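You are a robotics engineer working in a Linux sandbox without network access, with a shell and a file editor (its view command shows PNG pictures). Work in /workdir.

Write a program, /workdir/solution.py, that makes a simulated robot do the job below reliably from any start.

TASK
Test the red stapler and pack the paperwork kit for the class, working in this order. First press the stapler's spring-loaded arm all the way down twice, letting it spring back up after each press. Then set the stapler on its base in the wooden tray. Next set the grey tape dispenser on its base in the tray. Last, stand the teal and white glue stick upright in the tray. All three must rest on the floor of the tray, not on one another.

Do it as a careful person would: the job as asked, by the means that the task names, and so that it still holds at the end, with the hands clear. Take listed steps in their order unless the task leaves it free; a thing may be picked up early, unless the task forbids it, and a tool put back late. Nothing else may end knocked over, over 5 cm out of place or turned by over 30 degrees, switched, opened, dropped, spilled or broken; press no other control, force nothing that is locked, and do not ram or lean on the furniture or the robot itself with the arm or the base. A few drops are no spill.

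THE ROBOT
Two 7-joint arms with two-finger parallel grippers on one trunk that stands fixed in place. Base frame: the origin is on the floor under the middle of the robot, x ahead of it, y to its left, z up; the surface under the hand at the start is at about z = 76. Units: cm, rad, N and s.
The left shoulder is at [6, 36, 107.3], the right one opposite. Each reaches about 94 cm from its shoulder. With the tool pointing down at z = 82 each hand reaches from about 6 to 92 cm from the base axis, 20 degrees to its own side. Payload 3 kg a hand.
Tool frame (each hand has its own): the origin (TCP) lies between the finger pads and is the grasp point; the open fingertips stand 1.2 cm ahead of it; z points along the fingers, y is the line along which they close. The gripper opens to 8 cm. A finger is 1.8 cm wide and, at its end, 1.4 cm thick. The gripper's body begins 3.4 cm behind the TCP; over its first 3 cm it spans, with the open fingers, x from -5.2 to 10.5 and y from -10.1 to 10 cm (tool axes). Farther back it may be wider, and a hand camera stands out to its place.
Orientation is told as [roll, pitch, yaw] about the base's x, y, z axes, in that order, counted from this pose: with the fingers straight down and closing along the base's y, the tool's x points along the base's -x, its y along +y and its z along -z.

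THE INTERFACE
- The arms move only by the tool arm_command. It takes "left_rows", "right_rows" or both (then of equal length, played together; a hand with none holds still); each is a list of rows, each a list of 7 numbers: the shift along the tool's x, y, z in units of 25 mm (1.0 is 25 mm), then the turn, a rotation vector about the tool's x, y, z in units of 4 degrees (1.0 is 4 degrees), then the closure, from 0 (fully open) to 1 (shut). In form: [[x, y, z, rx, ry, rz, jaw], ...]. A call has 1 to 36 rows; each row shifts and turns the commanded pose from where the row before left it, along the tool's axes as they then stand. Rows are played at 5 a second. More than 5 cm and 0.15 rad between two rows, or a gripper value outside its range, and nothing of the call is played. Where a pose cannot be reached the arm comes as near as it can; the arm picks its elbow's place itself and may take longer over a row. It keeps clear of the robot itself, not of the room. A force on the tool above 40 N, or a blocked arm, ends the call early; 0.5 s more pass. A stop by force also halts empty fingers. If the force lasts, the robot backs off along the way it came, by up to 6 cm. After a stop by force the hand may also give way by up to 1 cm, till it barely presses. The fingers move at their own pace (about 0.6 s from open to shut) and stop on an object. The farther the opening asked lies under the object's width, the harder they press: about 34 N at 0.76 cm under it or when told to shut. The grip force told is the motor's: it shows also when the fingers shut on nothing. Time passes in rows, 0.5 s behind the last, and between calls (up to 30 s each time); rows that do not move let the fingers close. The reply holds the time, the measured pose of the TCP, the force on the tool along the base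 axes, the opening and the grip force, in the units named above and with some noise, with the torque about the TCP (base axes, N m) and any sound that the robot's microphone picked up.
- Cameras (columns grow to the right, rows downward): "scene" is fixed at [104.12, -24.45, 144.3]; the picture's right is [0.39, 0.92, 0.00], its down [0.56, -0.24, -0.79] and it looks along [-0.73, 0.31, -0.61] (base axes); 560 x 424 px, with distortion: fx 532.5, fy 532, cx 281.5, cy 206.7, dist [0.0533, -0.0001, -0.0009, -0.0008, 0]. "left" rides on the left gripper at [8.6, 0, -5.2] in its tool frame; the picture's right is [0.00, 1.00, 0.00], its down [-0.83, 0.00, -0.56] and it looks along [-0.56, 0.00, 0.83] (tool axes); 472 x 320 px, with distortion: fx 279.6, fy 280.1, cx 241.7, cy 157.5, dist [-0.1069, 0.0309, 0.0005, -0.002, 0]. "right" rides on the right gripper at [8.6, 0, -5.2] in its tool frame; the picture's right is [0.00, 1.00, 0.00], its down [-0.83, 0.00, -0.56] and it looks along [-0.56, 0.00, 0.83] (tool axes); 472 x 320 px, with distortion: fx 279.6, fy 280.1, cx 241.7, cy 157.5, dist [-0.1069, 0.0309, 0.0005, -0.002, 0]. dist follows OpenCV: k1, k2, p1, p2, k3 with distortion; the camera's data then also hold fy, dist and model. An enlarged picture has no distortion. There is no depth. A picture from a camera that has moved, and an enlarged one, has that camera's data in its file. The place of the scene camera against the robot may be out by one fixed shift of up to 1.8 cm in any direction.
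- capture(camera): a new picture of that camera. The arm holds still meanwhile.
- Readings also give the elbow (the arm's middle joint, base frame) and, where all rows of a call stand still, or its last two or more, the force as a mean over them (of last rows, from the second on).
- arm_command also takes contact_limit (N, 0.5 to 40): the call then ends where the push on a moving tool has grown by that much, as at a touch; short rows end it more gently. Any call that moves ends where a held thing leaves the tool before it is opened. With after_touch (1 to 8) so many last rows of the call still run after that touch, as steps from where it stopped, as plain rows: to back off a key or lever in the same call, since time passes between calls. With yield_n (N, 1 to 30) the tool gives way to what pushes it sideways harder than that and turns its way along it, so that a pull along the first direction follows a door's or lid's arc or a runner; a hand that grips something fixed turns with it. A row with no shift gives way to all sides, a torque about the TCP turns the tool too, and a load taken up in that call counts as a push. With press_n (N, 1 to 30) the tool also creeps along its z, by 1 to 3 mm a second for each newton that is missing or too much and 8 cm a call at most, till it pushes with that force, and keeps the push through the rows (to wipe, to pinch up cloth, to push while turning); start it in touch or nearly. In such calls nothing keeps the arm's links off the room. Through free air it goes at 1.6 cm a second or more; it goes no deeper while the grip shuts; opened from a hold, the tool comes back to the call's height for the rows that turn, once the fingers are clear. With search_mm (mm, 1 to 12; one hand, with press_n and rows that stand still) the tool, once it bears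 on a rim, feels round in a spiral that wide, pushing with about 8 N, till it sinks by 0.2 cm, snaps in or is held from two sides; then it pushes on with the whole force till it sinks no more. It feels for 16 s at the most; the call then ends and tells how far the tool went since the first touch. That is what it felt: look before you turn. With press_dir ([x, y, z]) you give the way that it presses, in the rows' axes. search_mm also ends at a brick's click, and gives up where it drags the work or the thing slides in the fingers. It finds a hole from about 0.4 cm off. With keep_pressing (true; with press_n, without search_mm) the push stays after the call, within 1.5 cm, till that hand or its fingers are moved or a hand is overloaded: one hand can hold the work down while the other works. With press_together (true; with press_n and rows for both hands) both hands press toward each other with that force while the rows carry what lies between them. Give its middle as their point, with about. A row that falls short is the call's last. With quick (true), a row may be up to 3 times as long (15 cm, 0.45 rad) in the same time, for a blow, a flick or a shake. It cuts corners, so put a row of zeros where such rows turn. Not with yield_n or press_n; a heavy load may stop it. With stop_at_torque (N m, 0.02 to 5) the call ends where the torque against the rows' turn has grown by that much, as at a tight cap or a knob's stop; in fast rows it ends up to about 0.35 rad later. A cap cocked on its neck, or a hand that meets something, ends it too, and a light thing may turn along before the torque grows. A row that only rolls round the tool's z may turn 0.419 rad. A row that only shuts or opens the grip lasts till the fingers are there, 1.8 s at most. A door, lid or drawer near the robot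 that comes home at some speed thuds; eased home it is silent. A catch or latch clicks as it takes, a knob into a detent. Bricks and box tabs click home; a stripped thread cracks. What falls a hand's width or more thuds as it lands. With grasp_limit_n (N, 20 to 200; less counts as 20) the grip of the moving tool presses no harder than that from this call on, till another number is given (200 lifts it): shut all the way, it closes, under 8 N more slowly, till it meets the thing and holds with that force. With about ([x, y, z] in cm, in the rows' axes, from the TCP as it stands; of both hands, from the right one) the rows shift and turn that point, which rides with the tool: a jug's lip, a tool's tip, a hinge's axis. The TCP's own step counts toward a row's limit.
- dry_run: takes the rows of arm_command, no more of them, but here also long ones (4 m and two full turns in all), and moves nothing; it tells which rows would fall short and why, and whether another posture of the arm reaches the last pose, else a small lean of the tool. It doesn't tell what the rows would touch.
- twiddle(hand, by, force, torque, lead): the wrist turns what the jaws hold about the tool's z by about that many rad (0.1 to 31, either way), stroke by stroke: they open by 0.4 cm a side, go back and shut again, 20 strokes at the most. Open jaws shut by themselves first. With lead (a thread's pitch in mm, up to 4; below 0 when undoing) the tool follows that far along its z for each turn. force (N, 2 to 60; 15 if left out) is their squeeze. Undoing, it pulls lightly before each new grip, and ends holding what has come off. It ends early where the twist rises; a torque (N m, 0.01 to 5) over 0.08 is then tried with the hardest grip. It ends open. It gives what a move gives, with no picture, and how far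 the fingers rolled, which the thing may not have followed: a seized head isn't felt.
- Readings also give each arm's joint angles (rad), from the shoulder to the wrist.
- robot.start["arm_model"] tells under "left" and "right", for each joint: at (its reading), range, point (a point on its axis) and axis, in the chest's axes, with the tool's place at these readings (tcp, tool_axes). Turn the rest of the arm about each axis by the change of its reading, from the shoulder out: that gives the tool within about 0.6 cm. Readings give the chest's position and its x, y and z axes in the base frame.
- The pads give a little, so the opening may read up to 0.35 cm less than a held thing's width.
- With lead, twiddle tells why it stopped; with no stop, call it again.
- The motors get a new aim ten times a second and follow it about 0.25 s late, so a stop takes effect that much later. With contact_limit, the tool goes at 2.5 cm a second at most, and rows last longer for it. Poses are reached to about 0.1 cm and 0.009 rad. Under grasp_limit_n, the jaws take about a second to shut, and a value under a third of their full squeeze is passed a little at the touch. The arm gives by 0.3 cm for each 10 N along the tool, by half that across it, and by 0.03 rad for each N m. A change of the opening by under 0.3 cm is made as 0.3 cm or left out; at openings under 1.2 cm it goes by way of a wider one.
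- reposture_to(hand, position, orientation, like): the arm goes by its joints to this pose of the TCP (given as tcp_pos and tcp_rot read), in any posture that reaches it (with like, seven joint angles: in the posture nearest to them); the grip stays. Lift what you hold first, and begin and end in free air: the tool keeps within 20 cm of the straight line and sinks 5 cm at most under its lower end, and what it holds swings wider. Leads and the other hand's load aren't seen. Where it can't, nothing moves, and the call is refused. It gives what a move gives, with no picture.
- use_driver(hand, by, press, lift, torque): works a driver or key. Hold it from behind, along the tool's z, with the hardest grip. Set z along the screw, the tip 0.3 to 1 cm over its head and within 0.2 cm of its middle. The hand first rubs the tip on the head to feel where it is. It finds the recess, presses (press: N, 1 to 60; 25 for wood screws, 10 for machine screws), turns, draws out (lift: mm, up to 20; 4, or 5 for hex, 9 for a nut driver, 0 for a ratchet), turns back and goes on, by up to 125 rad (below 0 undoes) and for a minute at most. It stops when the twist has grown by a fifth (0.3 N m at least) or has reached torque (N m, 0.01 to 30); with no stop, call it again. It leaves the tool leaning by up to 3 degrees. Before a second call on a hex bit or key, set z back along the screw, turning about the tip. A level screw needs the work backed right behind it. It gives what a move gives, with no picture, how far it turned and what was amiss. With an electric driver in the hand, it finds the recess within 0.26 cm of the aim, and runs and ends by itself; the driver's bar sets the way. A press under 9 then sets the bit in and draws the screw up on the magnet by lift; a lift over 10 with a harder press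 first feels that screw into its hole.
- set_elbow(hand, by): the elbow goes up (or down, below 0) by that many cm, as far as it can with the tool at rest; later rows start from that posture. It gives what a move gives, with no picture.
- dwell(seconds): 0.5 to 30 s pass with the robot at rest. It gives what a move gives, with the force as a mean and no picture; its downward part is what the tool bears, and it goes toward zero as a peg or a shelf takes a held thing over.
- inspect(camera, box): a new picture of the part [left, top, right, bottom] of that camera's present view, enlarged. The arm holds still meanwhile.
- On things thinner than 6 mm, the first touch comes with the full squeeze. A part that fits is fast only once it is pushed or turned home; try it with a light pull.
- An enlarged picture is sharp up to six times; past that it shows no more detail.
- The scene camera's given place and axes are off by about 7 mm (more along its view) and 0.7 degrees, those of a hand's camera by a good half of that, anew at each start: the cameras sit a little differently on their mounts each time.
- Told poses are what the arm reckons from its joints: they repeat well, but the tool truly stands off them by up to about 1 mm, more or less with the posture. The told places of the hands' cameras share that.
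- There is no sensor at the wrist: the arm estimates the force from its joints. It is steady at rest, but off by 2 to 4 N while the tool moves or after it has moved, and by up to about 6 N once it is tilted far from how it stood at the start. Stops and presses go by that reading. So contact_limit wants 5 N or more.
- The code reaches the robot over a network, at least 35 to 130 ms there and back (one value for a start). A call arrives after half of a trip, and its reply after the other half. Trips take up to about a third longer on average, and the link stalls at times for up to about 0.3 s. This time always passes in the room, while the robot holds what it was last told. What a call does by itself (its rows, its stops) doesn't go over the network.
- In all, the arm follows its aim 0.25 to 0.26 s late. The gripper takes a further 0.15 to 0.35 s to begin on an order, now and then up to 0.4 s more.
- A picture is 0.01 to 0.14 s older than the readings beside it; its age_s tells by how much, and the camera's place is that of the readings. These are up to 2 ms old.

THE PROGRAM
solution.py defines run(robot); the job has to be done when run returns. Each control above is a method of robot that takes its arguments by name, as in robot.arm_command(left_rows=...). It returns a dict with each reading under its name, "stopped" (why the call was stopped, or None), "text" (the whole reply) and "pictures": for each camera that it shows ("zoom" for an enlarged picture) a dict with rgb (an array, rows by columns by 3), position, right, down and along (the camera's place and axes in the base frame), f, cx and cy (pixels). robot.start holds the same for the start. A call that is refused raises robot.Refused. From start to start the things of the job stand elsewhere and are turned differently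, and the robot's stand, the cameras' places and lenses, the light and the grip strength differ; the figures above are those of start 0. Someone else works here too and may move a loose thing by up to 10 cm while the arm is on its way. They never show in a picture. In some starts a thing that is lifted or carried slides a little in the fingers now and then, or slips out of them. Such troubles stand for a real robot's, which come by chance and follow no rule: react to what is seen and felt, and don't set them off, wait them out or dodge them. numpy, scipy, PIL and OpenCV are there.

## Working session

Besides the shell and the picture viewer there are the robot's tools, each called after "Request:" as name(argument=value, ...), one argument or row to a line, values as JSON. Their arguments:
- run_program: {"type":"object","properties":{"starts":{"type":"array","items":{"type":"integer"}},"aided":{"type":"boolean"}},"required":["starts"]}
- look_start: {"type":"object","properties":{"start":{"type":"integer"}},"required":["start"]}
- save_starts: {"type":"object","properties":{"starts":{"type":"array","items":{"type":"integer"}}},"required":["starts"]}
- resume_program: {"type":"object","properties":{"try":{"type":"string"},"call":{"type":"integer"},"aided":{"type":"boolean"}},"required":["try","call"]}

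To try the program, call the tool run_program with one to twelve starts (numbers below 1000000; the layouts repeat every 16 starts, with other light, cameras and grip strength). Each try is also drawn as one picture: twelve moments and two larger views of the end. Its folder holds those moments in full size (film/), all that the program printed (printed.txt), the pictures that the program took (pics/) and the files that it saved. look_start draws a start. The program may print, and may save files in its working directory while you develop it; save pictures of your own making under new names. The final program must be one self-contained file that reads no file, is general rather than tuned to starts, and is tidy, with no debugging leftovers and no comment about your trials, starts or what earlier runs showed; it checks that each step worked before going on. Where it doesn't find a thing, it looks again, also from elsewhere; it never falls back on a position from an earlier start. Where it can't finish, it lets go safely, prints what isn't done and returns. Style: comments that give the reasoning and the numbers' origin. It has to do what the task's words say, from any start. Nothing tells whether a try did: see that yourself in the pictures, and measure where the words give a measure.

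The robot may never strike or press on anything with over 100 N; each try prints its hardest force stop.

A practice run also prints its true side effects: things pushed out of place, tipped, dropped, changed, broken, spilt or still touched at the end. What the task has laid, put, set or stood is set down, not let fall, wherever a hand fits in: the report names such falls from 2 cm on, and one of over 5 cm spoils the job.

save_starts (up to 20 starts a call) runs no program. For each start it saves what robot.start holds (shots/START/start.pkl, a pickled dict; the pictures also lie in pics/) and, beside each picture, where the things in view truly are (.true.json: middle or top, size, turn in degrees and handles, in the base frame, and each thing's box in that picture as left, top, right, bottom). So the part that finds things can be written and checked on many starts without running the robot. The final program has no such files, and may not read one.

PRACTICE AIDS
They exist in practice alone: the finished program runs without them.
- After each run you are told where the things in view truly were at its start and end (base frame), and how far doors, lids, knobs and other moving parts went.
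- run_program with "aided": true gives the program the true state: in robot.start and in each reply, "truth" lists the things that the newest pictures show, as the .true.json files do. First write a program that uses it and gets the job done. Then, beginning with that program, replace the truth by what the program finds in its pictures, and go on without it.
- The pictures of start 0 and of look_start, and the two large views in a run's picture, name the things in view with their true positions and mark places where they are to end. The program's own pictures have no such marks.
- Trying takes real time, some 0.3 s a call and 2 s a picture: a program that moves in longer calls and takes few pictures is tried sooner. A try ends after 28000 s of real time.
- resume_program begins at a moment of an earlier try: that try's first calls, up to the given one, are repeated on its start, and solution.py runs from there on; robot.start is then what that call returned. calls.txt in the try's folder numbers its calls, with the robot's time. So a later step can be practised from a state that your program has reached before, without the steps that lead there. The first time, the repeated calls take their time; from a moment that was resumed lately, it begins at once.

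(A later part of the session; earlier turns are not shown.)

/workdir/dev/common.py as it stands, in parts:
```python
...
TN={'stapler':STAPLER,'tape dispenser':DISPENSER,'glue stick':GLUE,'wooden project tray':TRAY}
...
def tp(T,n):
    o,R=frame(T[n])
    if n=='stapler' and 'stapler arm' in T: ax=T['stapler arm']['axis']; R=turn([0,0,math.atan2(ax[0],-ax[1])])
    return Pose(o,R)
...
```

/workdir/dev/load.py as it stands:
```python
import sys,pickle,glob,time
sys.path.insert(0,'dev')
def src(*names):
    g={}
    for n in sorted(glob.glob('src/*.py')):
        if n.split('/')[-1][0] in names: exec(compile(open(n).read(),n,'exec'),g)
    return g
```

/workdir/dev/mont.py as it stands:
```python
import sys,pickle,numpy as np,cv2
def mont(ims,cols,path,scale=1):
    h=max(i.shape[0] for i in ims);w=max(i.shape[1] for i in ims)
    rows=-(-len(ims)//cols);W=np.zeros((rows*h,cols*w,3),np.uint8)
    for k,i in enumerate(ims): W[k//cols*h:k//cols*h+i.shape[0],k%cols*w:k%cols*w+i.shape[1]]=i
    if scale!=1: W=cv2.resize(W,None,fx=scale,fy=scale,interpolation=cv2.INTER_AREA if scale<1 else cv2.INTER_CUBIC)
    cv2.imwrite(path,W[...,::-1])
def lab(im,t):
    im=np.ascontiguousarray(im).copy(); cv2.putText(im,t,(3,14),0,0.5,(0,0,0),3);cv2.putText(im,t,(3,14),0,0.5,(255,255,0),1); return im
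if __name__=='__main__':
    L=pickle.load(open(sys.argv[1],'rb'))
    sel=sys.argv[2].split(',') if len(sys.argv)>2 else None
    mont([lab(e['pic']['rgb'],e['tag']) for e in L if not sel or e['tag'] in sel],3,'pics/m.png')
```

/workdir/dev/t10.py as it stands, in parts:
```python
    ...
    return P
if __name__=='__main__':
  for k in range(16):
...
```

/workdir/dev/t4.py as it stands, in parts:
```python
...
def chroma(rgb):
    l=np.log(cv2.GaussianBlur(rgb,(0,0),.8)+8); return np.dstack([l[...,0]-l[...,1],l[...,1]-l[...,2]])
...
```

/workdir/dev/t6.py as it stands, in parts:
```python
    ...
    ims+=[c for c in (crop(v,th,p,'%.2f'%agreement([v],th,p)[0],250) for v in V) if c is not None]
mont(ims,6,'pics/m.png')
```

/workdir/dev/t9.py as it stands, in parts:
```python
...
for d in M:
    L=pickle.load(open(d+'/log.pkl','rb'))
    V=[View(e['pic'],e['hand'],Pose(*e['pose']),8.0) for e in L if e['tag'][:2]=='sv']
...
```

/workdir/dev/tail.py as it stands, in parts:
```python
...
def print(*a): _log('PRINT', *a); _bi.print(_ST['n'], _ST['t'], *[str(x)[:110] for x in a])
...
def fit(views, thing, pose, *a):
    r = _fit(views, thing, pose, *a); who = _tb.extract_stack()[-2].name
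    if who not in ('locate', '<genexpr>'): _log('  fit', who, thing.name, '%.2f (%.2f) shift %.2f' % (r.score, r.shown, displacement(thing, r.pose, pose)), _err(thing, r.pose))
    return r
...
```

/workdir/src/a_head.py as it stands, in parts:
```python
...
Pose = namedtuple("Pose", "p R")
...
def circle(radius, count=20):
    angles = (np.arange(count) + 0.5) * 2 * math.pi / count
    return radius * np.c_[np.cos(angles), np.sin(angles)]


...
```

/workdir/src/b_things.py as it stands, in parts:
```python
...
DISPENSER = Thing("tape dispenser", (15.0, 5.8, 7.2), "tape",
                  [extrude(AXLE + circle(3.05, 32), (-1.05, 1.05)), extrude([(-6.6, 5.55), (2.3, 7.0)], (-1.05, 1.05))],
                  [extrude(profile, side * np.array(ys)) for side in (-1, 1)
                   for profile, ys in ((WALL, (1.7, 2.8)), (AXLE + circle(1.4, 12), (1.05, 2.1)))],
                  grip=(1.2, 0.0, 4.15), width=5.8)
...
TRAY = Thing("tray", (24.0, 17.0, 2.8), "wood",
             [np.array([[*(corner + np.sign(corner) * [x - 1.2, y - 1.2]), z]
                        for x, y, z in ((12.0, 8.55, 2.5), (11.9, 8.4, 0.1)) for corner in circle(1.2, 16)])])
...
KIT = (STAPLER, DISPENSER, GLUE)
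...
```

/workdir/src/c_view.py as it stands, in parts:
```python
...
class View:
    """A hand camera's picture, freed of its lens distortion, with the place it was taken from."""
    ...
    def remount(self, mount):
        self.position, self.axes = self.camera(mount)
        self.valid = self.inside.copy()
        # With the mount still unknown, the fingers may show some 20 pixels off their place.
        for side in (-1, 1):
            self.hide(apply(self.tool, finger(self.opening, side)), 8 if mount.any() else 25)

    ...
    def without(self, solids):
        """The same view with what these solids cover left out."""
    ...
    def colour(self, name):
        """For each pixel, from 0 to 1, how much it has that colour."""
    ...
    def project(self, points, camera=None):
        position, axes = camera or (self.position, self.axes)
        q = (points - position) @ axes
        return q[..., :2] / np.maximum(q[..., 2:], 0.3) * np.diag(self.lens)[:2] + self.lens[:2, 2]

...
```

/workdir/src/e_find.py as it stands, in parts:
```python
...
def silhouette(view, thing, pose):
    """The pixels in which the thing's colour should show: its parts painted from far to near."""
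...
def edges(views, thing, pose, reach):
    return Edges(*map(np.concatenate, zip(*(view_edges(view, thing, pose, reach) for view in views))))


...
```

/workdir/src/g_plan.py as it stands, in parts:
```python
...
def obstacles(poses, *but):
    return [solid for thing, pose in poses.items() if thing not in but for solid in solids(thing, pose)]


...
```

Request:
run_program(
  starts=[1,2,3,4,5,8],
  aided=true,
)

```text
start 1: the program ran to its end; ended at 141 s after 113 calls; force stops 0; side effects: none; picture: runs/008_start1/film.png
truly, at the start (base frame, cm): stapler arm middle [54.5, 25.1, 80.1], turned to -0.0 degrees (shut 0.0, open 9.0); stapler middle [54.5, 25.2, 77.6], turned -109.0 degrees; tray top [57.7, -4.2, 76.6], turned 118.0 degrees; tape dispenser middle [50.5, -31.4, 79.6], turned -91.0 degrees; glue stick middle [63.6, 15.3, 80.8], turned -61.0 degrees; wooden project tray middle [57.7, -4.2, 77.4], turned 118.0 degrees; bead jar lid middle [74.0, 50.0, 84.4], turned -90.0 degrees; braided zip pull middle [77.4, -20.1, 76.4], turned 8.0 degrees; braided zip pull middle [77.4, -14.9, 76.4], turned -6.0 degrees; bead jar middle [74.0, 50.0, 80.4], turned -90.0 degrees
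truly, at the end (base frame, cm): stapler arm middle [63.3, -4.7, 80.7], turned to -0.0 degrees (shut 0.0, open 9.0); stapler middle [63.2, -4.6, 78.2], turned -62.0 degrees; tray top [57.7, -4.2, 76.6], turned 118.0 degrees; tape dispenser middle [55.5, -8.4, 80.2], turned -62.0 degrees; glue stick middle [52.2, 2.0, 81.4], turned -64.0 degrees
truly, parts that move: stapler arm turns from 0 (shut) to 9 (open) degrees: -0 at the start, -0 to 9 on the way, -0 at the end; flip lid turns from 0 (shut) to 140 (open) degrees: -0 at the start, -0 to -0 on the way, -0 at the end; flip lid turns from 0 (shut) to 140 (open) degrees: -0 at the start, -0 to -0 on the way, -0 at the end; flip lid turns from 0 (shut) to 140 (open) degrees: -0 at the start, -0 to -0 on the way, -0 at the end; flip lid turns from 0 (shut) to 140 (open) degrees: -0 at the start, -0 to -0 on the way, -0 at the end; flip lid turns from 0 (shut) to 140 (open) degrees: -0 at the start, -0 to -0 on the way, -0 at the end
16 21.4 Setback: the stapler is not where it was
113 141.1 Done: the stapler is tested and the kit is packed.

start 2: the program ran to its end; ended at 162 s after 122 calls; force stops 0; side effects: none; picture: runs/008_start2/film.png
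truly, at the start (base frame, cm): stapler arm middle [61.4, 29.0, 80.1], turned to -0.0 degrees (shut 0.0, open 9.0); stapler middle [61.5, 29.1, 77.6], turned -130.0 degrees; tray top [54.4, -1.3, 76.6], turned 59.0 degrees; tape dispenser middle [60.4, -25.9, 79.6], turned -111.0 degrees; glue stick middle [87.7, 10.5, 80.8], turned -179.0 degrees; bead jar lid middle [74.0, 60.0, 84.4], turned -90.0 degrees; bead jar middle [74.0, 60.0, 80.4], turned -90.0 degrees; wooden project tray middle [54.4, -1.3, 77.4], turned 59.0 degrees; bead jar lid middle [74.0, 69.0, 84.4], turned -90.0 degrees; pattern handout middle [87.8, 40.4, 76.0], its own corners [[74.1, 52.3, 76.0], [72.0, 31.4, 76.0], [101.6, 28.6, 76.5], [103.6, 49.5, 76.0]], 100% lying open; bead jar middle [74.0, 69.0, 80.4], turned -90.0 degrees; braided zip pull middle [77.4, -10.1, 76.4], turned 8.0 degrees; pattern handout middle [89.5, 27.7, 76.0], its own corners [[73.8, 36.9, 76.0], [75.6, 16.0, 76.3], [105.2, 18.4, 76.0], [103.4, 39.3, 76.0]], 100% lying open; braided zip pull middle [77.4, -4.9, 76.4], turned -6.0 degrees
truly, at the end (base frame, cm): stapler arm middle [49.3, -1.5, 80.7], turned to -0.0 degrees (shut 0.0, open 9.0); stapler middle [49.4, -1.4, 78.2], turned -120.0 degrees; tray top [54.4, -1.3, 76.6], turned 59.0 degrees; tape dispenser middle [56.4, -5.6, 80.2], turned -122.0 degrees; glue stick middle [55.4, 7.5, 81.4], turned 92.0 degrees; bead jar lid middle [74.0, 60.0, 84.4], turned -90.0 degrees; bead jar lid middle [74.0, 69.0, 84.4], turned -90.0 degrees; bead jar middle [74.0, 60.0, 80.4], turned -90.0 degrees; bead jar middle [74.0, 69.0, 80.4], turned -90.0 degrees
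truly, parts that move: stapler arm turns from 0 (shut) to 9 (open) degrees: -0 at the start, -0 to 9 on the way, -0 at the end; flip lid turns from 0 (shut) to 140 (open) degrees: -0 at the start, -0 to -0 on the way, -0 at the end; flip lid turns from 0 (shut) to 140 (open) degrees: -0 at the start, -0 to -0 on the way, -0 at the end; flip lid turns from 0 (shut) to 140 (open) degrees: -0 at the start, -0 to -0 on the way, -0 at the end; flip lid turns from 0 (shut) to 140 (open) degrees: -0 at the start, -0 to -0 on the way, -0 at the end
16 22.3 Setback: the stapler is not where it was
122 162.2 Done: the stapler is tested and the kit is packed.

start 3: the program ran to its end; ended at 164 s after 137 calls; force stops 0; side effects: none; picture: runs/008_start3/film.png
truly, at the start (base frame, cm): stapler arm middle [48.9, 12.5, 80.1], turned to -0.0 degrees (shut 0.0, open 9.0); stapler middle [49.0, 12.6, 77.6], turned -114.0 degrees; tray top [50.9, -6.7, 76.6], turned -176.0 degrees; tape dispenser middle [52.5, -29.6, 79.6], turned -68.0 degrees; glue stick middle [66.8, 10.0, 80.8], turned 154.0 degrees; receipt pad middle [74.0, -35.0, 76.4], turned -90.0 degrees; braided zip pull middle [72.4, -15.1, 76.4], turned 8.0 degrees; braided zip pull middle [72.4, -9.9, 76.4], turned -6.0 degrees; bead jar lid middle [69.0, 55.0, 84.4], turned -90.0 degrees; flip lid middle [81.8, -9.9, 80.9], turned to -0.0 degrees (shut 0.0, open 140.0); flip lid middle [83.2, -9.8, 80.9], turned to -0.0 degrees (shut 0.0, open 140.0); wooden project tray middle [50.9, -6.7, 77.4], turned -176.0 degrees; pale pink bead box middle [81.8, -10.0, 78.4], turned -85.0 degrees; flip lid middle [84.5, -9.6, 80.9], turned to -0.0 degrees (shut 0.0, open 140.0); bead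 jar middle [69.0, 55.0, 80.4], turned -90.0 degrees; silver bead box middle [83.2, -10.0, 78.4], turned -87.0 degrees
truly, at the end (base frame, cm): stapler arm middle [47.8, -2.2, 80.7], turned to -0.0 degrees (shut 0.0, open 9.0); stapler middle [48.0, -2.2, 78.2], turned -176.0 degrees; tray top [50.9, -6.7, 76.6], turned -176.0 degrees; tape dispenser middle [48.4, -10.6, 80.2], turned -176.0 degrees; glue stick middle [59.4, -2.1, 81.4], turned 163.0 degrees; receipt pad middle [74.0, -35.0, 76.4], turned -90.0 degrees
truly, parts that move: stapler arm turns from 0 (shut) to 9 (open) degrees: -0 at the start, -0 to 9 on the way, -0 at the end; flip lid turns from 0 (shut) to 140 (open) degrees: -0 at the start, -0 to -0 on the way, -0 at the end; flip lid turns from 0 (shut) to 140 (open) degrees: -0 at the start, -0 to -0 on the way, -0 at the end; flip lid turns from 0 (shut) to 140 (open) degrees: -0 at the start, -0 to -0 on the way, -0 at the end; flip lid turns from 0 (shut) to 140 (open) degrees: -0 at the start, -0 to -0 on the way, -0 at the end; flip lid turns from 0 (shut) to 140 (open) degrees: -0 at the start, -0 to -0 on the way, -0 at the end; purple lighter key slides from 0 (shut) to 5 (open) mm: -0 at the start, -0 to -0 on the way, -0 at the end
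72 90.8 Setback: the tape dispenser is not where it was
137 164.0 Done: the stapler is tested and the kit is packed.

start 4: the program ran to its end; ended at 295 s after 253 calls; force stops 0; side effects: none; picture: runs/008_start4/film.png
truly, at the start (base frame, cm): stapler arm middle [59.4, 35.9, 80.1], turned to -0.0 degrees (shut 0.0, open 9.0); stapler middle [59.3, 35.8, 77.6], turned 23.0 degrees; tray top [51.3, 0.4, 76.6], turned -94.0 degrees; tape dispenser middle [51.9, -29.9, 79.6], turned 89.0 degrees; glue stick middle [66.4, 20.0, 80.8], turned -2.0 degrees; braided zip pull middle [77.4, -15.1, 76.4], turned 8.0 degrees; braided zip pull middle [77.4, -9.9, 76.4], turned -6.0 degrees; flip lid middle [86.8, -9.9, 80.9], turned to -0.0 degrees (shut 0.0, open 140.0); bead jar middle [74.0, 55.0, 80.4], turned -90.0 degrees; flip lid middle [88.2, -9.8, 80.9], turned to -0.0 degrees (shut 0.0, open 140.0); flip lid middle [89.5, -9.6, 80.9], turned to -0.0 degrees (shut 0.0, open 140.0); pale pink bead box middle [86.8, -10.0, 78.4], turned -85.0 degrees; receipt pad middle [79.0, -35.0, 76.4], turned -90.0 degrees; flip lid middle [90.8, -9.7, 80.9], turned to -0.0 degrees (shut 0.0, open 140.0); silver bead box middle [88.2, -10.0, 78.4], turned -87.0 degrees; bead jar lid middle [74.0, 64.0, 84.4], turned -90.0 degrees
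truly, at the end (base frame, cm): stapler arm middle [46.4, -2.1, 80.7], turned to -0.0 degrees (shut 0.0, open 9.0); stapler middle [46.4, -2.0, 78.2], turned -94.0 degrees; tray top [51.3, 0.4, 76.6], turned -94.0 degrees; tape dispenser middle [55.0, -2.4, 80.2], turned 86.0 degrees; glue stick middle [50.1, 8.9, 81.4], turned -8.0 degrees; bead jar lid middle [74.0, 55.0, 84.4], turned -90.0 degrees; bead jar lid middle [74.0, 64.0, 84.4], turned -90.0 degrees; bead jar middle [74.0, 55.0, 80.4], turned -90.0 degrees
truly, parts that move: stapler arm turns from 0 (shut) to 9 (open) degrees: -0 at the start, -0 to 9 on the way, -0 at the end; flip lid turns from 0 (shut) to 140 (open) degrees: -0 at the start, -0 to -0 on the way, -0 at the end; flip lid turns from 0 (shut) to 140 (open) degrees: -0 at the start, -0 to -0 on the way, -0 at the end; flip lid turns from 0 (shut) to 140 (open) degrees: -0 at the start, -0 to -0 on the way, -0 at the end; flip lid turns from 0 (shut) to 140 (open) degrees: -0 at the start, -0 to -0 on the way, -0 at the end; flip lid turns from 0 (shut) to 140 (open) degrees: -0 at the start, -0 to -0 on the way, -0 at the end
46 49.5 Setback: the tray is not where it was
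82 94.7 Setback: stopped in row 5 (left hand): the held thing left the tool; the commanded pose is now the measured on
115 128.7 Setback: stopped in row 4 (left hand): the held thing left the tool; the commanded pose is now the measured on
141 155.6 Setback: the tray is not where it was
197 222.8 Setback: the tape dispenser is not where it was
253 294.6 Done: the stapler is tested and the kit is packed.

start 5: the program ran to its end; ended at 194 s after 175 calls; force stops 0; side effects: none; picture: runs/008_start5/film.png
truly, at the start (base frame, cm): stapler arm middle [47.8, 28.5, 80.1], turned to -0.0 degrees (shut 0.0, open 9.0); stapler middle [47.9, 28.4, 77.6], turned 133.0 degrees; tray top [50.2, 6.3, 76.6], turned 106.0 degrees; tape dispenser middle [50.2, -19.1, 79.6], turned -108.0 degrees; glue stick middle [65.9, 6.2, 80.8], turned 76.0 degrees; braided zip pull middle [72.4, -10.1, 76.4], turned 8.0 degrees; flip lid middle [81.8, -4.9, 80.9], turned to -0.0 degrees (shut 0.0, open 140.0); braided zip pull middle [72.4, -4.9, 76.4], turned -6.0 degrees; flip lid middle [83.2, -4.8, 80.9], turned to -0.0 degrees (shut 0.0, open 140.0); flip lid middle [84.5, -4.6, 80.9], turned to -0.0 degrees (shut 0.0, open 140.0); flip lid middle [85.8, -4.7, 80.9], turned to -0.0 degrees (shut 0.0, open 140.0); pale pink bead box middle [81.8, -5.0, 78.4], turned -85.0 degrees; bead jar lid middle [69.0, 60.0, 84.4], turned -90.0 degrees; silver bead box middle [83.2, -5.0, 78.4], turned -87.0 degrees; peach bead box middle [84.5, -4.8, 78.4], turned -85.0 degrees; receipt pad middle [74.0, -30.0, 76.4], turned -90.0 degrees
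truly, at the end (base frame, cm): stapler arm middle [54.4, 10.4, 80.7], turned to -0.0 degrees (shut 0.0, open 9.0); stapler middle [54.4, 10.2, 78.2], turned 106.0 degrees; tray top [50.2, 6.3, 76.6], turned 106.0 degrees; tape dispenser middle [45.4, 8.0, 80.2], turned -73.0 degrees; glue stick middle [54.3, -1.2, 81.4], turned 35.0 degrees
truly, parts that move: stapler arm turns from 0 (shut) to 9 (open) degrees: -0 at the start, -0 to 9 on the way, -0 at the end; flip lid turns from 0 (shut) to 140 (open) degrees: -0 at the start, -0 to -0 on the way, -0 at the end; flip lid turns from 0 (shut) to 140 (open) degrees: -0 at the start, -0 to -0 on the way, -0 at the end; flip lid turns from 0 (shut) to 140 (open) degrees: -0 at the start, -0 to -0 on the way, -0 at the end; flip lid turns from 0 (shut) to 140 (open) degrees: -0 at the start, -0 to -0 on the way, -0 at the end; flip lid turns from 0 (shut) to 140 (open) degrees: -0 at the start, -0 to -0 on the way, -0 at the end; purple lighter key slides from 0 (shut) to 5 (open) mm: -0 at the start, -0 to -0 on the way, -0 at the end
41 49.0 Setback: stopped in row 5 (left hand): the held thing left the tool; the commanded pose is now the measured on
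59 67.4 Setback: the hand touched something on its way to the stapler
97 106.6 Setback: the tape dispenser is not where it was
116 123.1 Setback: the tape dispenser is not where it was
175 193.5 Done: the stapler is tested and the kit is packed.

start 8: the program ran to its end; ended at 131 s after 96 calls; force stops 0; side effects: none; picture: runs/008_start8/film.png
truly, at the start (base frame, cm): stapler arm middle [50.9, 32.5, 80.1], turned to -0.0 degrees (shut 0.0, open 9.0); stapler middle [50.9, 32.4, 77.6], turned 77.0 degrees; tray top [59.0, 5.0, 76.6], turned 90.0 degrees; tape dispenser middle [53.6, -23.0, 79.6], turned 103.0 degrees; glue stick middle [82.8, 1.5, 80.8], turned -75.0 degrees; braided zip pull middle [77.4, -10.1, 76.4], turned 8.0 degrees; braided zip pull middle [77.4, -4.9, 76.4], turned -6.0 degrees; flip lid middle [86.8, -4.9, 80.9], turned to -0.0 degrees (shut 0.0, open 140.0); flip lid middle [88.2, -4.8, 80.9], turned to -0.0 degrees (shut 0.0, open 140.0); bead jar lid middle [74.0, 60.0, 84.4], turned -90.0 degrees; flip lid middle [89.5, -4.6, 80.9], turned to -0.0 degrees (shut 0.0, open 140.0); pale pink bead box middle [86.8, -5.0, 78.4], turned -85.0 degrees; wooden project tray middle [59.0, 5.0, 77.4], turned 90.0 degrees; flip lid middle [90.8, -4.7, 80.9], turned to -0.0 degrees (shut 0.0, open 140.0); receipt pad middle [79.0, -30.0, 76.4], turned -90.0 degrees; silver bead box middle [88.2, -5.0, 78.4], turned -87.0 degrees
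truly, at the end (base frame, cm): stapler arm middle [63.8, 2.4, 80.7], turned to -0.0 degrees (shut 0.0, open 9.0); stapler middle [63.8, 2.3, 78.2], turned 91.0 degrees; tape dispenser middle [55.3, 2.2, 80.2], turned 90.0 degrees; glue stick middle [59.2, 13.5, 81.4], turned -163.0 degrees
truly, parts that move: stapler arm turns from 0 (shut) to 9 (open) degrees: -0 at the start, -0 to 9 on the way, -0 at the end; flip lid turns from 0 (shut) to 140 (open) degrees: -0 at the start, -0 to -0 on the way, -0 at the end; flip lid turns from 0 (shut) to 140 (open) degrees: -0 at the start, -0 to -0 on the way, -0 at the end; flip lid turns from 0 (shut) to 140 (open) degrees: -0 at the start, -0 to -0 on the way, -0 at the end; flip lid turns from 0 (shut) to 140 (open) degrees: -0 at the start, -0 to -0 on the way, -0 at the end; purple lighter key slides from 0 (shut) to 5 (open) mm: -0 at the start, -0 to -0 on the way, -0 at the end
96 131.2 Done: the stapler is tested and the kit is packed.
```

```bash
cd /workdir && cat > dev/tr.sh <<'E'
#!/bin/bash
# brief trace: events only, with the line before each Setback
for d in "$@"; do echo "== $d"; grep -B1 -h "PRINT Set" $d/trace.txt | grep -v '^--' > /tmp/sb; grep -E "MOVED|SLID|TEXT|pressed|PRINT|feel True|erect|set_down" $d/trace.txt | grep -v 'heard: thud' > /tmp/ev; cat /tmp/sb /tmp/ev | awk '!s[$0]++' | sort -s -n -k1,1 | cut -c1-170; done
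E
chmod +x dev/tr.sh; dev/tr.sh runs/008_*
```

```text
== runs/008_start1
14 19.9 MOVED stapler [54.5, 25.2, 77.6] -109.0 -> [55.0, 24.8, 77.6] -107.0 tilt 0
15 21.4 MOVED stapler [55.0, 24.8, 77.6] -107.0 -> [60.2, 20.2, 77.6] -89.0 tilt 0
16 21.4   fit confirm stapler -0.00 (0.36) shift 0.00 err [-5.82  4.89 -0.  ] -21
16 21.4 PRINT Setback: the stapler is not where it was
34 41.5 pressed -0.04000000000000625 [-3.7, 3.9, 14.9]
42 50.5 pressed -0.010000000000005116 [-3.1, 3.8, 14.8]
63 72.6 > set_down [63.12 -4.65 80.5  -1.09 -0.  ]
64 76.8 feel True dz [0.06 0.08 0.63] [-0.5, -0.7, -1.3]
86 99.8 > set_down [56.25 -9.74 80.7   2.06 -0.  ]
87 104.0 feel True dz [-0.04 -0.06  0.64] [1.6, 0.3, -4.7]
107 128.2 > set_down [52.13  1.88 83.91 -1.09 -0.  ]
108 133.2 feel True dz [0.01 0.01 0.59] [1.2, 0.5, 0.7]
113 141.1 PRINT Done: the stapler is tested and the kit is packed.
== runs/008_start2
15 22.3 MOVED stapler [61.5, 29.1, 77.6] -130.0 -> [59.7, 35.4, 77.6] -146.0 tilt 0
16 22.3   fit confirm stapler -0.00 (0.36) shift 0.00 err [ 1.65 -6.46  0.  ] 16
16 22.3 PRINT Setback: the stapler is not where it was
36 48.1 pressed -0.060000000000002274 [-1.2, 3.5, 17.8]
45 58.8 pressed -0.05000000000001137 [-0.4, 3.0, 16.8]
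66 87.3 > set_down [49.28 -1.46 80.56 -2.12 -0.  ]
67 91.7 feel True dz [ 0.   -0.02  0.64] [0.3, 1.0, -1.1]
90 115.7 > set_down [55.75 -6.74 81.35  1.02 -0.02]
92 121.3 feel True dz [0.03 0.11 0.98] [-0.5, 1.5, -5.9]
116 150.3 > set_down [55.38  7.62 83.85 -2.07 -0.5 ]
117 155.3 feel True dz [0.04 0.01 0.59] [-0.2, 0.4, 0.4]
122 162.2 PRINT Done: the stapler is tested and the kit is packed.
== runs/008_start3
17 24.4 pressed -0.009999999999990905 [0.2, 2.4, 13.3]
25 33.4 pressed -0.009999999999990905 [0.1, 3.3, 12.6]
44 52.1 > set_down [47.85 -1.99 80.6  -3.07 -0.  ]
45 56.3 feel True dz [ 0.07 -0.07  0.68] [0.8, -1.3, -2.6]
67 83.0 > set_down [ 47.46 -10.64  80.65   0.07  -0.  ]
68 87.3 feel True dz [0.04 0.04 0.64] [0.0, 0.5, -4.0]
72 90.8   fit confirm tape dispenser 0.45 (1.00) shift 0.16 err [-0.34  0.04 -0.  ] -1
72 90.8 PRINT Setback: the tape dispenser is not where it was
109 123.0 > set_down [ 46.83 -10.68  81.28   0.07  -0.  ]
111 128.5 feel True dz [-0.06 -0.03  0.99] [-1.3, 0.3, -5.8]
131 150.7 > set_down [59.35 -2.01 83.85 -0.36 -0.  ]
132 155.7 feel True dz [ 0.04 -0.04  0.58] [2.7, -1.4, 0.0]
137 164.0 PRINT Done: the stapler is tested and the kit is packed.
== runs/008_start4
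17 20.5 pressed -0.05000000000001137 [-7.4, -1.9, 13.9]
25 29.4 pressed -0.05000000000001137 [-7.0, -1.5, 15.3]
46 49.5   fit check_tray tray 0.17 (0.30) shift 0.64 err [ 0.06 -0.15  0.  ] 2
46 49.5 PRINT Setback: the tray is not where it was
48 58.6 feel True dz [0.03 0.03 0.49] [-0.4, -0.4, -2.5]
82 94.7 TEXT stopped in row 5 (left hand): the held thing left the tool; the commanded pose is now the measured one
82 94.7 PRINT Setback: stopped in row 5 (left hand): the held thing left the tool; the commanded pose is now the measured one
115 128.7 TEXT stopped in row 4 (left hand): the held thing left the tool; the commanded pose is now the measured one
115 128.7 PRINT Setback: stopped in row 4 (left hand): the held thing left the tool; the commanded pose is now the measured one
115 128.7 SLID stapler [-1.02  2.2   6.66] tilt 0 [76.0, 79.2] 0.0
141 155.6   fit check_tray tray 0.05 (0.15) shift 0.21 err [0.08 0.09 0.  ] -0
141 155.6 PRINT Setback: the tray is not where it was
143 164.3 feel True dz [-0.06 -0.08  0.51] [-1.1, 1.3, -0.9]
186 207.7 > set_down [46.32 -1.84 80.6  -1.64 -0.  ]
187 211.9 feel True dz [ 0.1  -0.11  0.65] [0.1, 0.5, -2.8]
196 222.8 MOVED tape dispenser [51.9, -29.9, 79.6] 89.0 -> [50.0, -33.4, 79.6] 95.0 tilt 0
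197 222.8   fit confirm tape dispenser 0.33 (1.00) shift 3.12 err [-0.46  3.35  0.  ] -0
197 222.8 PRINT Setback: the tape dispenser is not where it was
198 223.7 MOVED tape dispenser [50.0, -33.4, 79.6] 95.0 -> [50.0, -34.5, 79.6] 97.0 tilt 0
226 253.6 > set_down [55.01 -1.32 80.77  1.5  -0.  ]
227 258.0 feel True dz [0.08 0.02 0.65] [0.0, 0.0, -3.8]
247 282.5 > set_down [49.97  8.89 83.91 -1.69 -0.  ]
248 287.7 feel True dz [ 0.03 -0.02  0.56] [-0.2, 1.1, 1.1]
253 294.6 PRINT Done: the stapler is tested and the kit is packed.
== runs/008_start5
18 24.1 pressed -0.049999999999954525 [-2.3, -3.0, 16.2]
27 34.6 pressed -0.01999999999995339 [-1.9, -2.6, 16.6]
41 49.0 TEXT stopped in row 5 (left hand): the held thing left the tool; the commanded pose is now the measured one
41 49.0 PRINT Setback: stopped in row 5 (left hand): the held thing left the tool; the commanded pose is now the measured one
56 63.4 MOVED stapler [47.9, 28.3, 77.6] 133.0 -> [48.4, 28.2, 77.6] 133.0 tilt 0
57 63.4 MOVED stapler [48.4, 28.2, 77.6] 133.0 -> [49.3, 28.0, 77.6] 132.0 tilt 0
58 66.4 MOVED stapler [49.3, 28.0, 77.6] 132.0 -> [56.0, 26.2, 77.6] 126.0 tilt 0
58 66.4 feel True dz [ 0.02 -0.03  1.59] [-0.8, 0.6, 1.5]
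59 67.4 feel True dz [ 0.04 -0.01  1.56] [-1.9, -0.2, 1.0]
59 67.4 PRINT Setback: the hand touched something on its way to the stapler
86 92.1 > set_down [54.35 10.19 80.68 -1.29 -0.  ]
87 96.5 feel True dz [ 0.02 -0.    0.61] [-1.4, -0.7, -1.4]
97 106.6   fit confirm tape dispenser 0.36 (1.00) shift 0.06 err [-0.05 -0.43 -0.  ] 0
97 106.6 PRINT Setback: the tape dispenser is not where it was
116 123.1   fit confirm tape dispenser 0.15 (0.30) shift 2.07 err [ 0.41 -0.75 -0.  ] -10
116 123.1 PRINT Setback: the tape dispenser is not where it was
147 150.5 > set_down [45.81  6.45 81.29  1.87 -0.02]
149 155.9 feel True dz [-0.01  0.02  0.93] [1.5, 0.3, -4.1]
169 179.1 > set_down [54.26 -1.05 83.93 -1.23 -0.  ]
170 186.3 feel True dz [ 0.04 -0.04  0.62] [-0.5, -1.1, 0.3]
175 193.5 PRINT Done: the stapler is tested and the kit is packed.
== runs/008_start8
17 24.4 pressed -0.020000000000010232 [-4.2, -0.7, 14.0]
25 33.7 pressed 0.009999999999990905 [-5.3, -1.6, 14.4]
46 56.8 > set_down [63.84  2.25 80.51 -1.57 -0.  ]
47 61.5 feel True dz [-0.03 -0.03  0.52] [-0.6, 1.3, -1.4]
67 86.4 > set_down [55.18  3.58 80.81  1.57 -0.  ]
68 90.8 feel True dz [0.11 0.03 0.6 ] [0.4, -1.1, -5.0]
90 119.2 > set_down [59.19 13.34 83.91 -1.54 -0.5 ]
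91 124.3 feel True dz [0.11 0.04 0.49] [1.3, -0.4, 1.0]
96 131.2 PRINT Done: the stapler is tested and the kit is packed.
```

```bash
cd /workdir && cat > dev/show.py <<'E'
from common import *
def entry(d,n):
    L=pickle.load(open('runs/'+d+'/log.pkl','rb')); return [e for e in L if e['n']==n][0]
def view_of(e):
    v=View(e['pic'],e['hand'],Pose(*e['pose']),e['opening']); v.remount(e['mount']); return v
def full(v,th,p,lbl=''):
    e=edges([v],th,p,.8); im=v.rgb.astype(np.uint8); cm=(np.dstack([v.colour(th.colour)*200+40]*3)*v.valid[...,None]).astype(np.uint8).copy()
    if len(e.gap):
        uv=v.project(e.points); u2=v.project(e.points+e.pull*e.gap[:,None]/(e.pull**2).sum(1,keepdims=True))
        for q,q2,ss in zip(uv,u2,e.strength):
            cv2.circle(cm,tuple(q.round().astype(int)),1,(0,255,0),-1)
            if ss>.1: cv2.circle(cm,tuple(q2.round().astype(int)),1,(255,0,255),-1)
    return [lab(im,lbl),cm]
if __name__=='__main__':
    ims=[]
    for a in sys.argv[1:]:
        d,n,t=a.split(':'); e=entry(d,int(n)); v=view_of(e); name=[k for k in TN if k.startswith(t)][0]; th=TN[name]
        p=tp(e['truth'],name) if name in e['truth'] else Pose(*e['poses'][th.name])
        if th is TRAY: v=v.without(pt for pt,_ in obstacles({q:Pose(*e['poses'][q.name]) for q in KIT if q.name in e['poses']}))
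        s=fit([v],th,p); ims+=full(v,th,s.pose,'%s %.2f (%.2f)'%(a,s.score,s.shown))
    mont(ims,4 if len(ims)>4 else 2,'pics/m.png',.8 if len(ims)>4 else 1)
E
python3 dev/show.py 007_start0:85:w 008_start4:46:w 008_start4:141:w 008_start3:72:tape 008_start5:97:tape 008_start5:116:tape
```

```text
(no output)
```

View /workdir/pics/m.png

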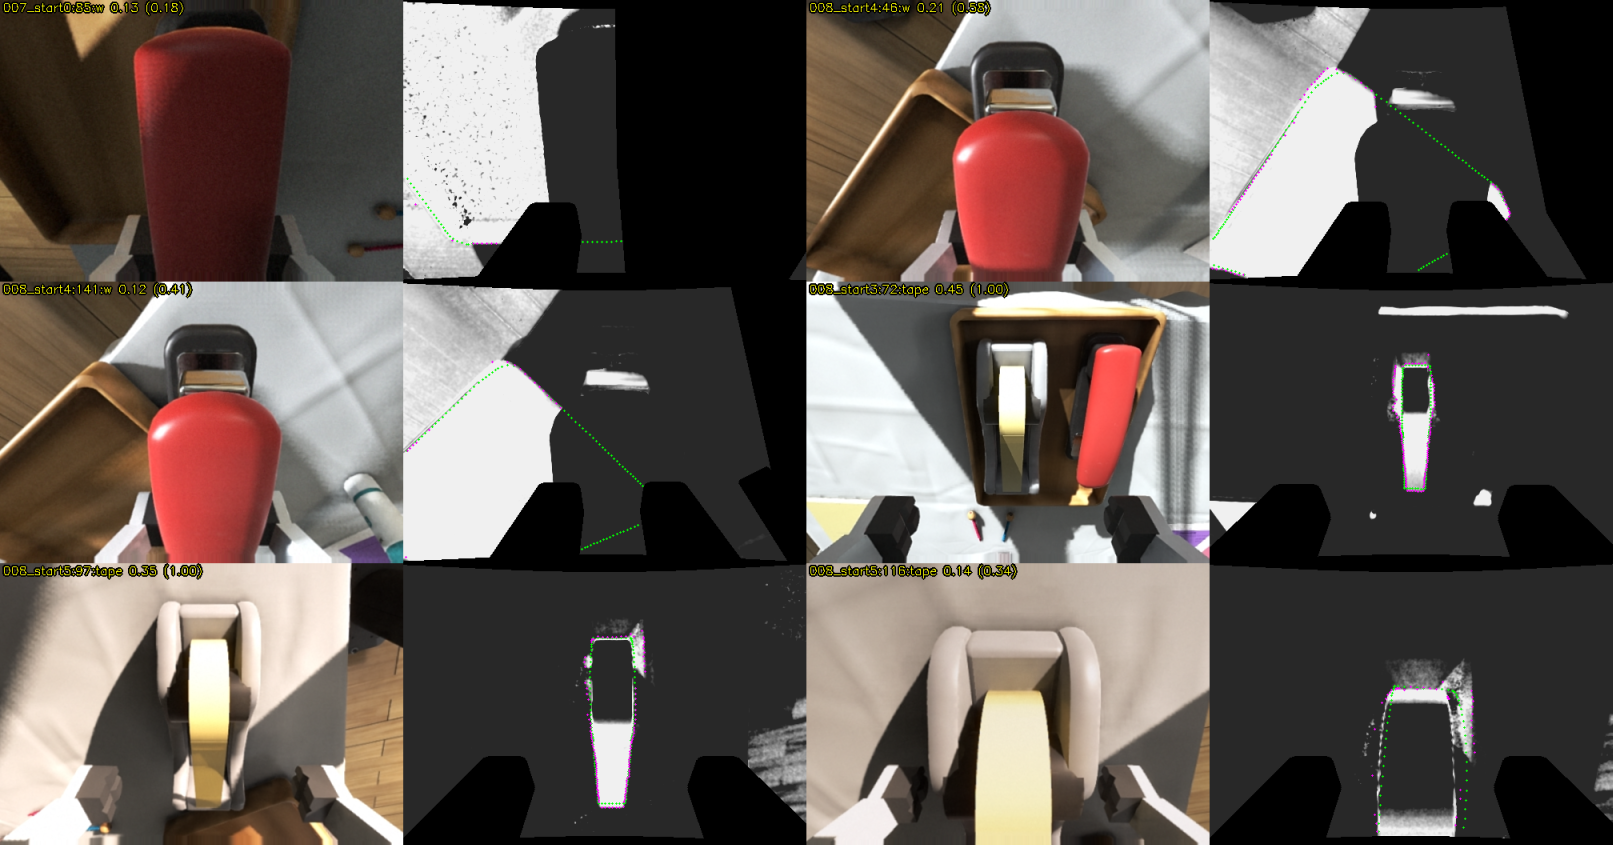

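```bash
cd /workdir && cat dev/load.py; cat > dev/t11.py <<'E'
from show import *
import glob
rows=[]
for d in sorted(glob.glob('runs/00[78]_*')):
    L=pickle.load(open(d+'/log.pkl','rb'))
    for e in L:
        if 'tape dispenser' not in e['truth']: continue
        v=view_of(e) ; 
        if not e['mount'].any(): continue
        p=tp(e['truth'],'tape dispenser')
        m=cv2.erode(silhouette(v,DISPENSER,p),np.ones((7,7),np.uint8))&v.valid
        if m.sum()<1200: continue
        smooth=cv2.GaussianBlur(v.rgb,(0,0),.8); level=np.log(smooth+8); chroma=level[...,:2]-level[...,1:]
        usable=(smooth.max(2)<245)&(smooth.min(2)>25)&(v.valid>0); samples,cast=chroma[usable][::9],np.zeros(2)
        for r in (0.2,.14,.1,.08):
            near=samples[np.linalg.norm(samples-cast,axis=1)<r]
            if len(near)>100: cast=np.median(near,0)
        px=smooth[m>0]; c=chroma[m>0]-cast; cov=(v.colour('tape')[m>0]>.3)
        out=[]
        for lo,hi in((0,100),(100,180),(180,225),(225,245),(245,256)):
            k=(px.max(1)>=lo)&(px.max(1)<hi)
            if k.sum()>100: cc=np.median(c[k],0); out.append('%s h%.0f t%.2f c%.1f'%(np.median(px[k],0).astype(int),np.degrees(np.arctan2(cc[1],cc[0])),np.hypot(*cc),cov[k].mean()))
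        if e['tag']=='confirm': print(d[-7:],e['n'],cast,*out,sep=' | ')
E
python3 dev/t11.py | cut -c1-230
```

```text
import sys,pickle,glob,time
sys.path.insert(0,'dev')
def src(*names):
    g={}
    for n in sorted(glob.glob('src/*.py')):
        if n.split('/')[-1][0] in names: exec(compile(open(n).read(),n,'exec'),g)
    return g
_start0 | 129 | [-0.01  0.03] | [83 75 49] h74 t0.37 c1.0 | [104  90  58] h70 t0.39 c1.0
_start0 | 131 | [-0.01  0.03] | [71 65 42] h74 t0.36 c1.0
_start0 | 133 | [-0.01  0.02] | [94 85 55] h73 t0.37 c1.0 | [106  92  59] h70 t0.40 c1.0
_start0 | 148 | [0.01 0.04] | [71 64 40] h76 t0.35 c1.0 | [161 144  84] h78 t0.47 c1.0 | [206 185 103] h80 t0.52 c1.0
_start0 | 152 | [-0.03  0.03] | [61 55 33] h70 t0.40 c0.8 | [147 127  69] h73 t0.56 c1.0
_start0 | 169 | [-0.02  0.03] | [62 56 32] h75 t0.42 c0.9 | [129 115  67] h74 t0.49 c1.0
_start1 | 72 | [-0.03 -0.  ] | [75 71 48] h76 t0.36 c1.0 | [125 115  72] h76 t0.44 c1.0
_start1 | 74 | [-0.03 -0.  ] | [79 75 51] h76 t0.35 c1.0 | [126 117  76] h75 t0.38 c1.0
_start1 | 76 | [-0.04 -0.01] | [75 70 46] h76 t0.37 c1.0 | [102  96  71] h73 t0.30 c1.0
_start1 | 91 | [-0.02 -0.  ] | [82 75 51] h74 t0.36 c1.0 | [145 134  83] h78 t0.46 c1.0 | [199 185 117] h78 t0.44 c1.0
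_start1 | 112 | [0.01 0.03] | [178 159  92] h78 t0.49 c1.0 | [200 175  95] h78 t0.57 c1.0 | [230 198  98] h78 t0.64 c1.0
_start2 | 71 | [0.02 0.05] | [52 44 26] h74 t0.35 c1.0
_start2 | 76 | [0.04 0.1 ] | [70 60 35] h75 t0.37 c1.0 | [115  93  46] h74 t0.54 c1.0 | [254 253 199] h104 t0.14 c0.5
_start2 | 78 | [0.04 0.1 ] | [72 62 36] h75 t0.36 c1.0 | [118  97  49] h74 t0.53 c1.0 | [254 254 205] h109 t0.12 c0.4
_start2 | 80 | [0.03 0.09] | [64 55 32] h75 t0.38 c1.0 | [138 116  65] h74 t0.46 c1.0 | [208 183 104] h79 t0.46 c1.0 | [240 225 146] h84 t0.33 c1.0 | [248 244 194] h96 t0.13 c0.9
_start2 | 96 | [0.04 0.1 ] | [146 121  61] h75 t0.53 c1.0 | [211 191 107] h81 t0.44 c0.9 | [241 237 198] h107 t0.07 c0.5
_start3 | 53 | [-0.02 -0.  ] | [158 143  88] h75 t0.47 c1.0 | [211 197 129] h78 t0.43 c1.0 | [239 228 150] h80 t0.41 c1.0 | [253 252 245] h49 t0.04 c0.4
_start3 | 55 | [-0.02 -0.  ] | [155 142  90] h75 t0.42 c1.0 | [213 199 128] h78 t0.43 c1.0 | [235 224 147] h80 t0.41 c1.0 | [250 248 213] h78 t0.15 c1.0
_start3 | 57 | [-0.02 -0.  ] | [22 20 12] h77 t0.43 c0.8 | [153 139  90] h74 t0.42 c1.0 | [218 203 128] h78 t0.45 c1.0 | [227 214 136] h80 t0.44 c1.0
_start3 | 72 | [-0.02  0.  ] | [71 67 47] h75 t0.30 c1.0 | [110 100  66] h74 t0.41 c1.0 | [208 193 120] h77 t0.46 c0.8 | [254 254 254] h1 t0.02 c0.3
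_start3 | 95 | [-0.02 -0.  ] | [63 60 42] h75 t0.32 c1.0 | [111  98  62] h73 t0.42 c1.0 | [204 192 121] h77 t0.46 c0.8 | [236 224 146] h79 t0.42 c1.0 | [254 254 254] h7 t0.02 c0.3
_start3 | 97 | [-0.02 -0.  ] | [76 74 61] h75 t0.18 c0.7 | [108  98  69] h73 t0.40 c1.0 | [205 190 120] h77 t0.46 c1.0 | [236 228 151] h80 t0.40 c0.9 | [254 254 254] h8 t0.02 c0.3
_start3 | 99 | [-0.02 -0.  ] | [36 30 16] h69 t0.44 c0.8 | [139 136 115] h77 t0.18 c0.8 | [209 207 178] h75 t0.10 c0.8 | [254 254 247] h57 t0.04 c0.5
_start3 | 115 | [-0.02 -0.  ] | [66 62 44] h76 t0.32 c1.0 | [109  98  62] h73 t0.43 c1.0 | [205 188 117] h77 t0.47 c1.0 | [236 222 144] h79 t0.43 c1.0 | [254 254 253] h7 t0.02 c0.4
_start3 | 136 | [0.01 0.03] | [78 69 45] h74 t0.33 c0.9 | [125 110  87] h72 t0.30 c0.6 | [204 181 111] h77 t0.47 c1.0 | [236 214 131] h78 t0.45 c1.0 | [254 254 217] h96 t0.12 c0.6
_start4 | 195 | [-0.03  0.03] | [90 84 55] h74 t0.36 c1.0 | [115 101  59] h73 t0.45 c1.0
_start4 | 197 | [-0.02  0.05] | [75 71 51] h74 t0.26 c0.7 | [111 102  66] h74 t0.36 c1.0 | [188 176 124] h72 t0.29 c1.0 | [252 251 238] h-0 t0.03 c0.0
_start4 | 212 | [-0.03  0.03] | [94 88 57] h75 t0.36 c1.0 | [112 101  64] h73 t0.36 c1.0
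_start4 | 214 | [-0.02  0.05] | [89 85 59] h75 t0.28 c0.9 | [108 100  66] h75 t0.34 c1.0 | [187 175 124] h72 t0.28 c1.0
_start4 | 216 | [-0.03  0.02] | [89 83 55] h75 t0.35 c1.0 | [101  94  63] h74 t0.36 c1.0
_start4 | 231 | [-0.03  0.01] | [119 107  67] h75 t0.43 c1.0 | [222 208 131] h78 t0.43 c1.0 | [227 213 133] h78 t0.44 c1.0
_start4 | 252 | [-0.01  0.03] | [79 76 57] h79 t0.23 c0.9 | [133 117  71] h72 t0.44 c1.0
_start5 | 95 | [0.06 0.07] | [135 106  59] h72 t0.49 c1.0 | [206 182 107] h79 t0.46 c0.9 | [239 232 203] h117 t0.07 c0.4
_start5 | 97 | [0.07 0.07] | [81 67 42] h69 t0.31 c0.8 | [139 110  64] h72 t0.45 c1.0 | [182 145  75] h74 t0.55 c1.0 | [234 200 112] h78 t0.49 c0.8 | [254 254 231] h165 t0.07 c0.1
_start5 | 112 | [0.06 0.07] | [140 109  62] h71 t0.47 c1.0 | [182 146  73] h75 t0.59 c1.0 | [237 209 121] h80 t0.46 c0.7 | [254 254 224] h137 t0.08 c0.2
_start5 | 114 | [0.07 0.07] | [142 112  65] h71 t0.44 c1.0 | [187 148  78] h74 t0.54 c1.0 | [236 201 113] h77 t0.49 c0.7 | [254 254 237] h-175 t0.07 c0.1
_start5 | 116 | [0.08 0.08] | [72 57 43] h48 t0.20 c0.3 | [131 116  91] h71 t0.13 c0.4 | [208 196 161] h100 t0.10 c0.6 | [243 235 199] h119 t0.09 c0.2 | [245 237 201] h120 t0.09 c0.0
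_start5 | 131 | [0.06 0.07] | [139 108  62] h71 t0.48 c1.0 | [182 146  74] h76 t0.59 c1.0 | [236 206 121] h80 t0.45 c0.9 | [254 252 222] h134 t0.08 c0.2
_start5 | 133 | [0.07 0.07] | [76 61 40] h68 t0.32 c0.8 | [141 114  62] h72 t0.49 c1.0 | [205 177 101] h79 t0.48 c0.9 | [242 233 202] h116 t0.08 c0.4
_start5 | 135 | [0.08 0.08] | [81 63 48] h45 t0.19 c0.3 | [138 115  97] h48 t0.13 c0.3 | [212 200 169] h120 t0.07 c0.2 | [233 227 198] h140 t0.07 c0.0 | [254 254 231] h170 t0.08 c0.0
_start5 | 153 | [0.06 0.06] | [158 126  73] h72 t0.48 c1.0 | [183 153  91] h74 t0.44 c1.0 | [242 215 136] h81 t0.38 c1.0 | [248 227 149] h84 t0.34 c1.0
_start5 | 174 | [0.09 0.08] | [49 33 19] h60 t0.37 c0.2 | [148 111  60] h70 t0.52 c1.0 | [214 172  95] h77 t0.50 c1.0 | [235 196 111] h80 t0.47 c1.0
_start8 | 55 | [0.01 0.03] | [74 69 45] h77 t0.34 c1.0 | [122 114  89] h74 t0.18 c1.0
_start8 | 57 | [0.01 0.05] | [71 65 42] h77 t0.33 c1.0 | [112 101  76] h70 t0.23 c0.7
_start8 | 59 | [0.   0.03] | [73 67 45] h78 t0.33 c1.0
_start8 | 72 | [0.01 0.03] | [73 67 44] h78 t0.34 c1.0
```

```bash
cd /workdir && cat > dev/t12.py <<'E'
from show import *
import glob
# tone curve: on the tape, R against B and G against B in views where it runs into white
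from PIL import Image
import matplotlib; matplotlib.use('Agg'); import matplotlib.pyplot as plt
fig,ax=plt.subplots(2,4,figsize=(16,8))
for a,(d,n) in zip(ax.ravel(),[('008_start5',97),('008_start5',116),('008_start5',135),('008_start2',76),('008_start2',80),('008_start3',55),('008_start3',72),('008_start3',136)]):
    e=entry(d,n); v=view_of(e); p=tp(e['truth'],'tape dispenser'); m=cv2.erode(silhouette(v,DISPENSER,p),np.ones((9,9),np.uint8))&v.valid
    px=cv2.GaussianBlur(v.rgb,(0,0),.8)[m>0][::3]; a.plot(px[:,1],px[:,0],'r.',ms=1); a.plot(px[:,1],px[:,2],'b.',ms=1); a.set_title(d+str(n)); a.set_xlim(0,256); a.set_ylim(0,256); a.grid()
plt.tight_layout(); plt.savefig('pics/m.png',dpi=80)
E
python3 dev/t12.py 2>&1 | tail -3
```

```text
    import matplotlib; matplotlib.use('Agg'); import matplotlib.pyplot as plt
    ^^^^^^^^^^^^^^^^^
ModuleNotFoundError: No module named 'matplotlib'
```

```bash
cd /workdir && cat > dev/t12.py <<'E'
from show import *
ims=[]
for d,n in [('008_start5',97),('008_start5',116),('008_start5',135),('008_start2',76),('008_start2',80),('008_start3',55),('008_start3',72),('008_start3',136)]:
    e=entry(d,n); v=view_of(e); p=tp(e['truth'],'tape dispenser'); m=cv2.erode(silhouette(v,DISPENSER,p),np.ones((9,9),np.uint8))&v.valid
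    px=cv2.GaussianBlur(v.rgb,(0,0),.8)[m>0]*1.5; im=np.full((390,390,3),255,np.uint8)
    for k in range(0,256,50): im[:,int(k*1.5)]=200; im[389-int(k*1.5)]=200
    q=px.astype(int); im[389-q[:,0],q[:,1]]=(255,0,0); im[389-q[:,2],q[:,1]]=(0,0,255); ims.append(lab(im,d+' %d'%n))
mont(ims,4,'pics/m.png')
E
python3 dev/t12.py 2>&1 | tail -3
```

```text
(no output)
```

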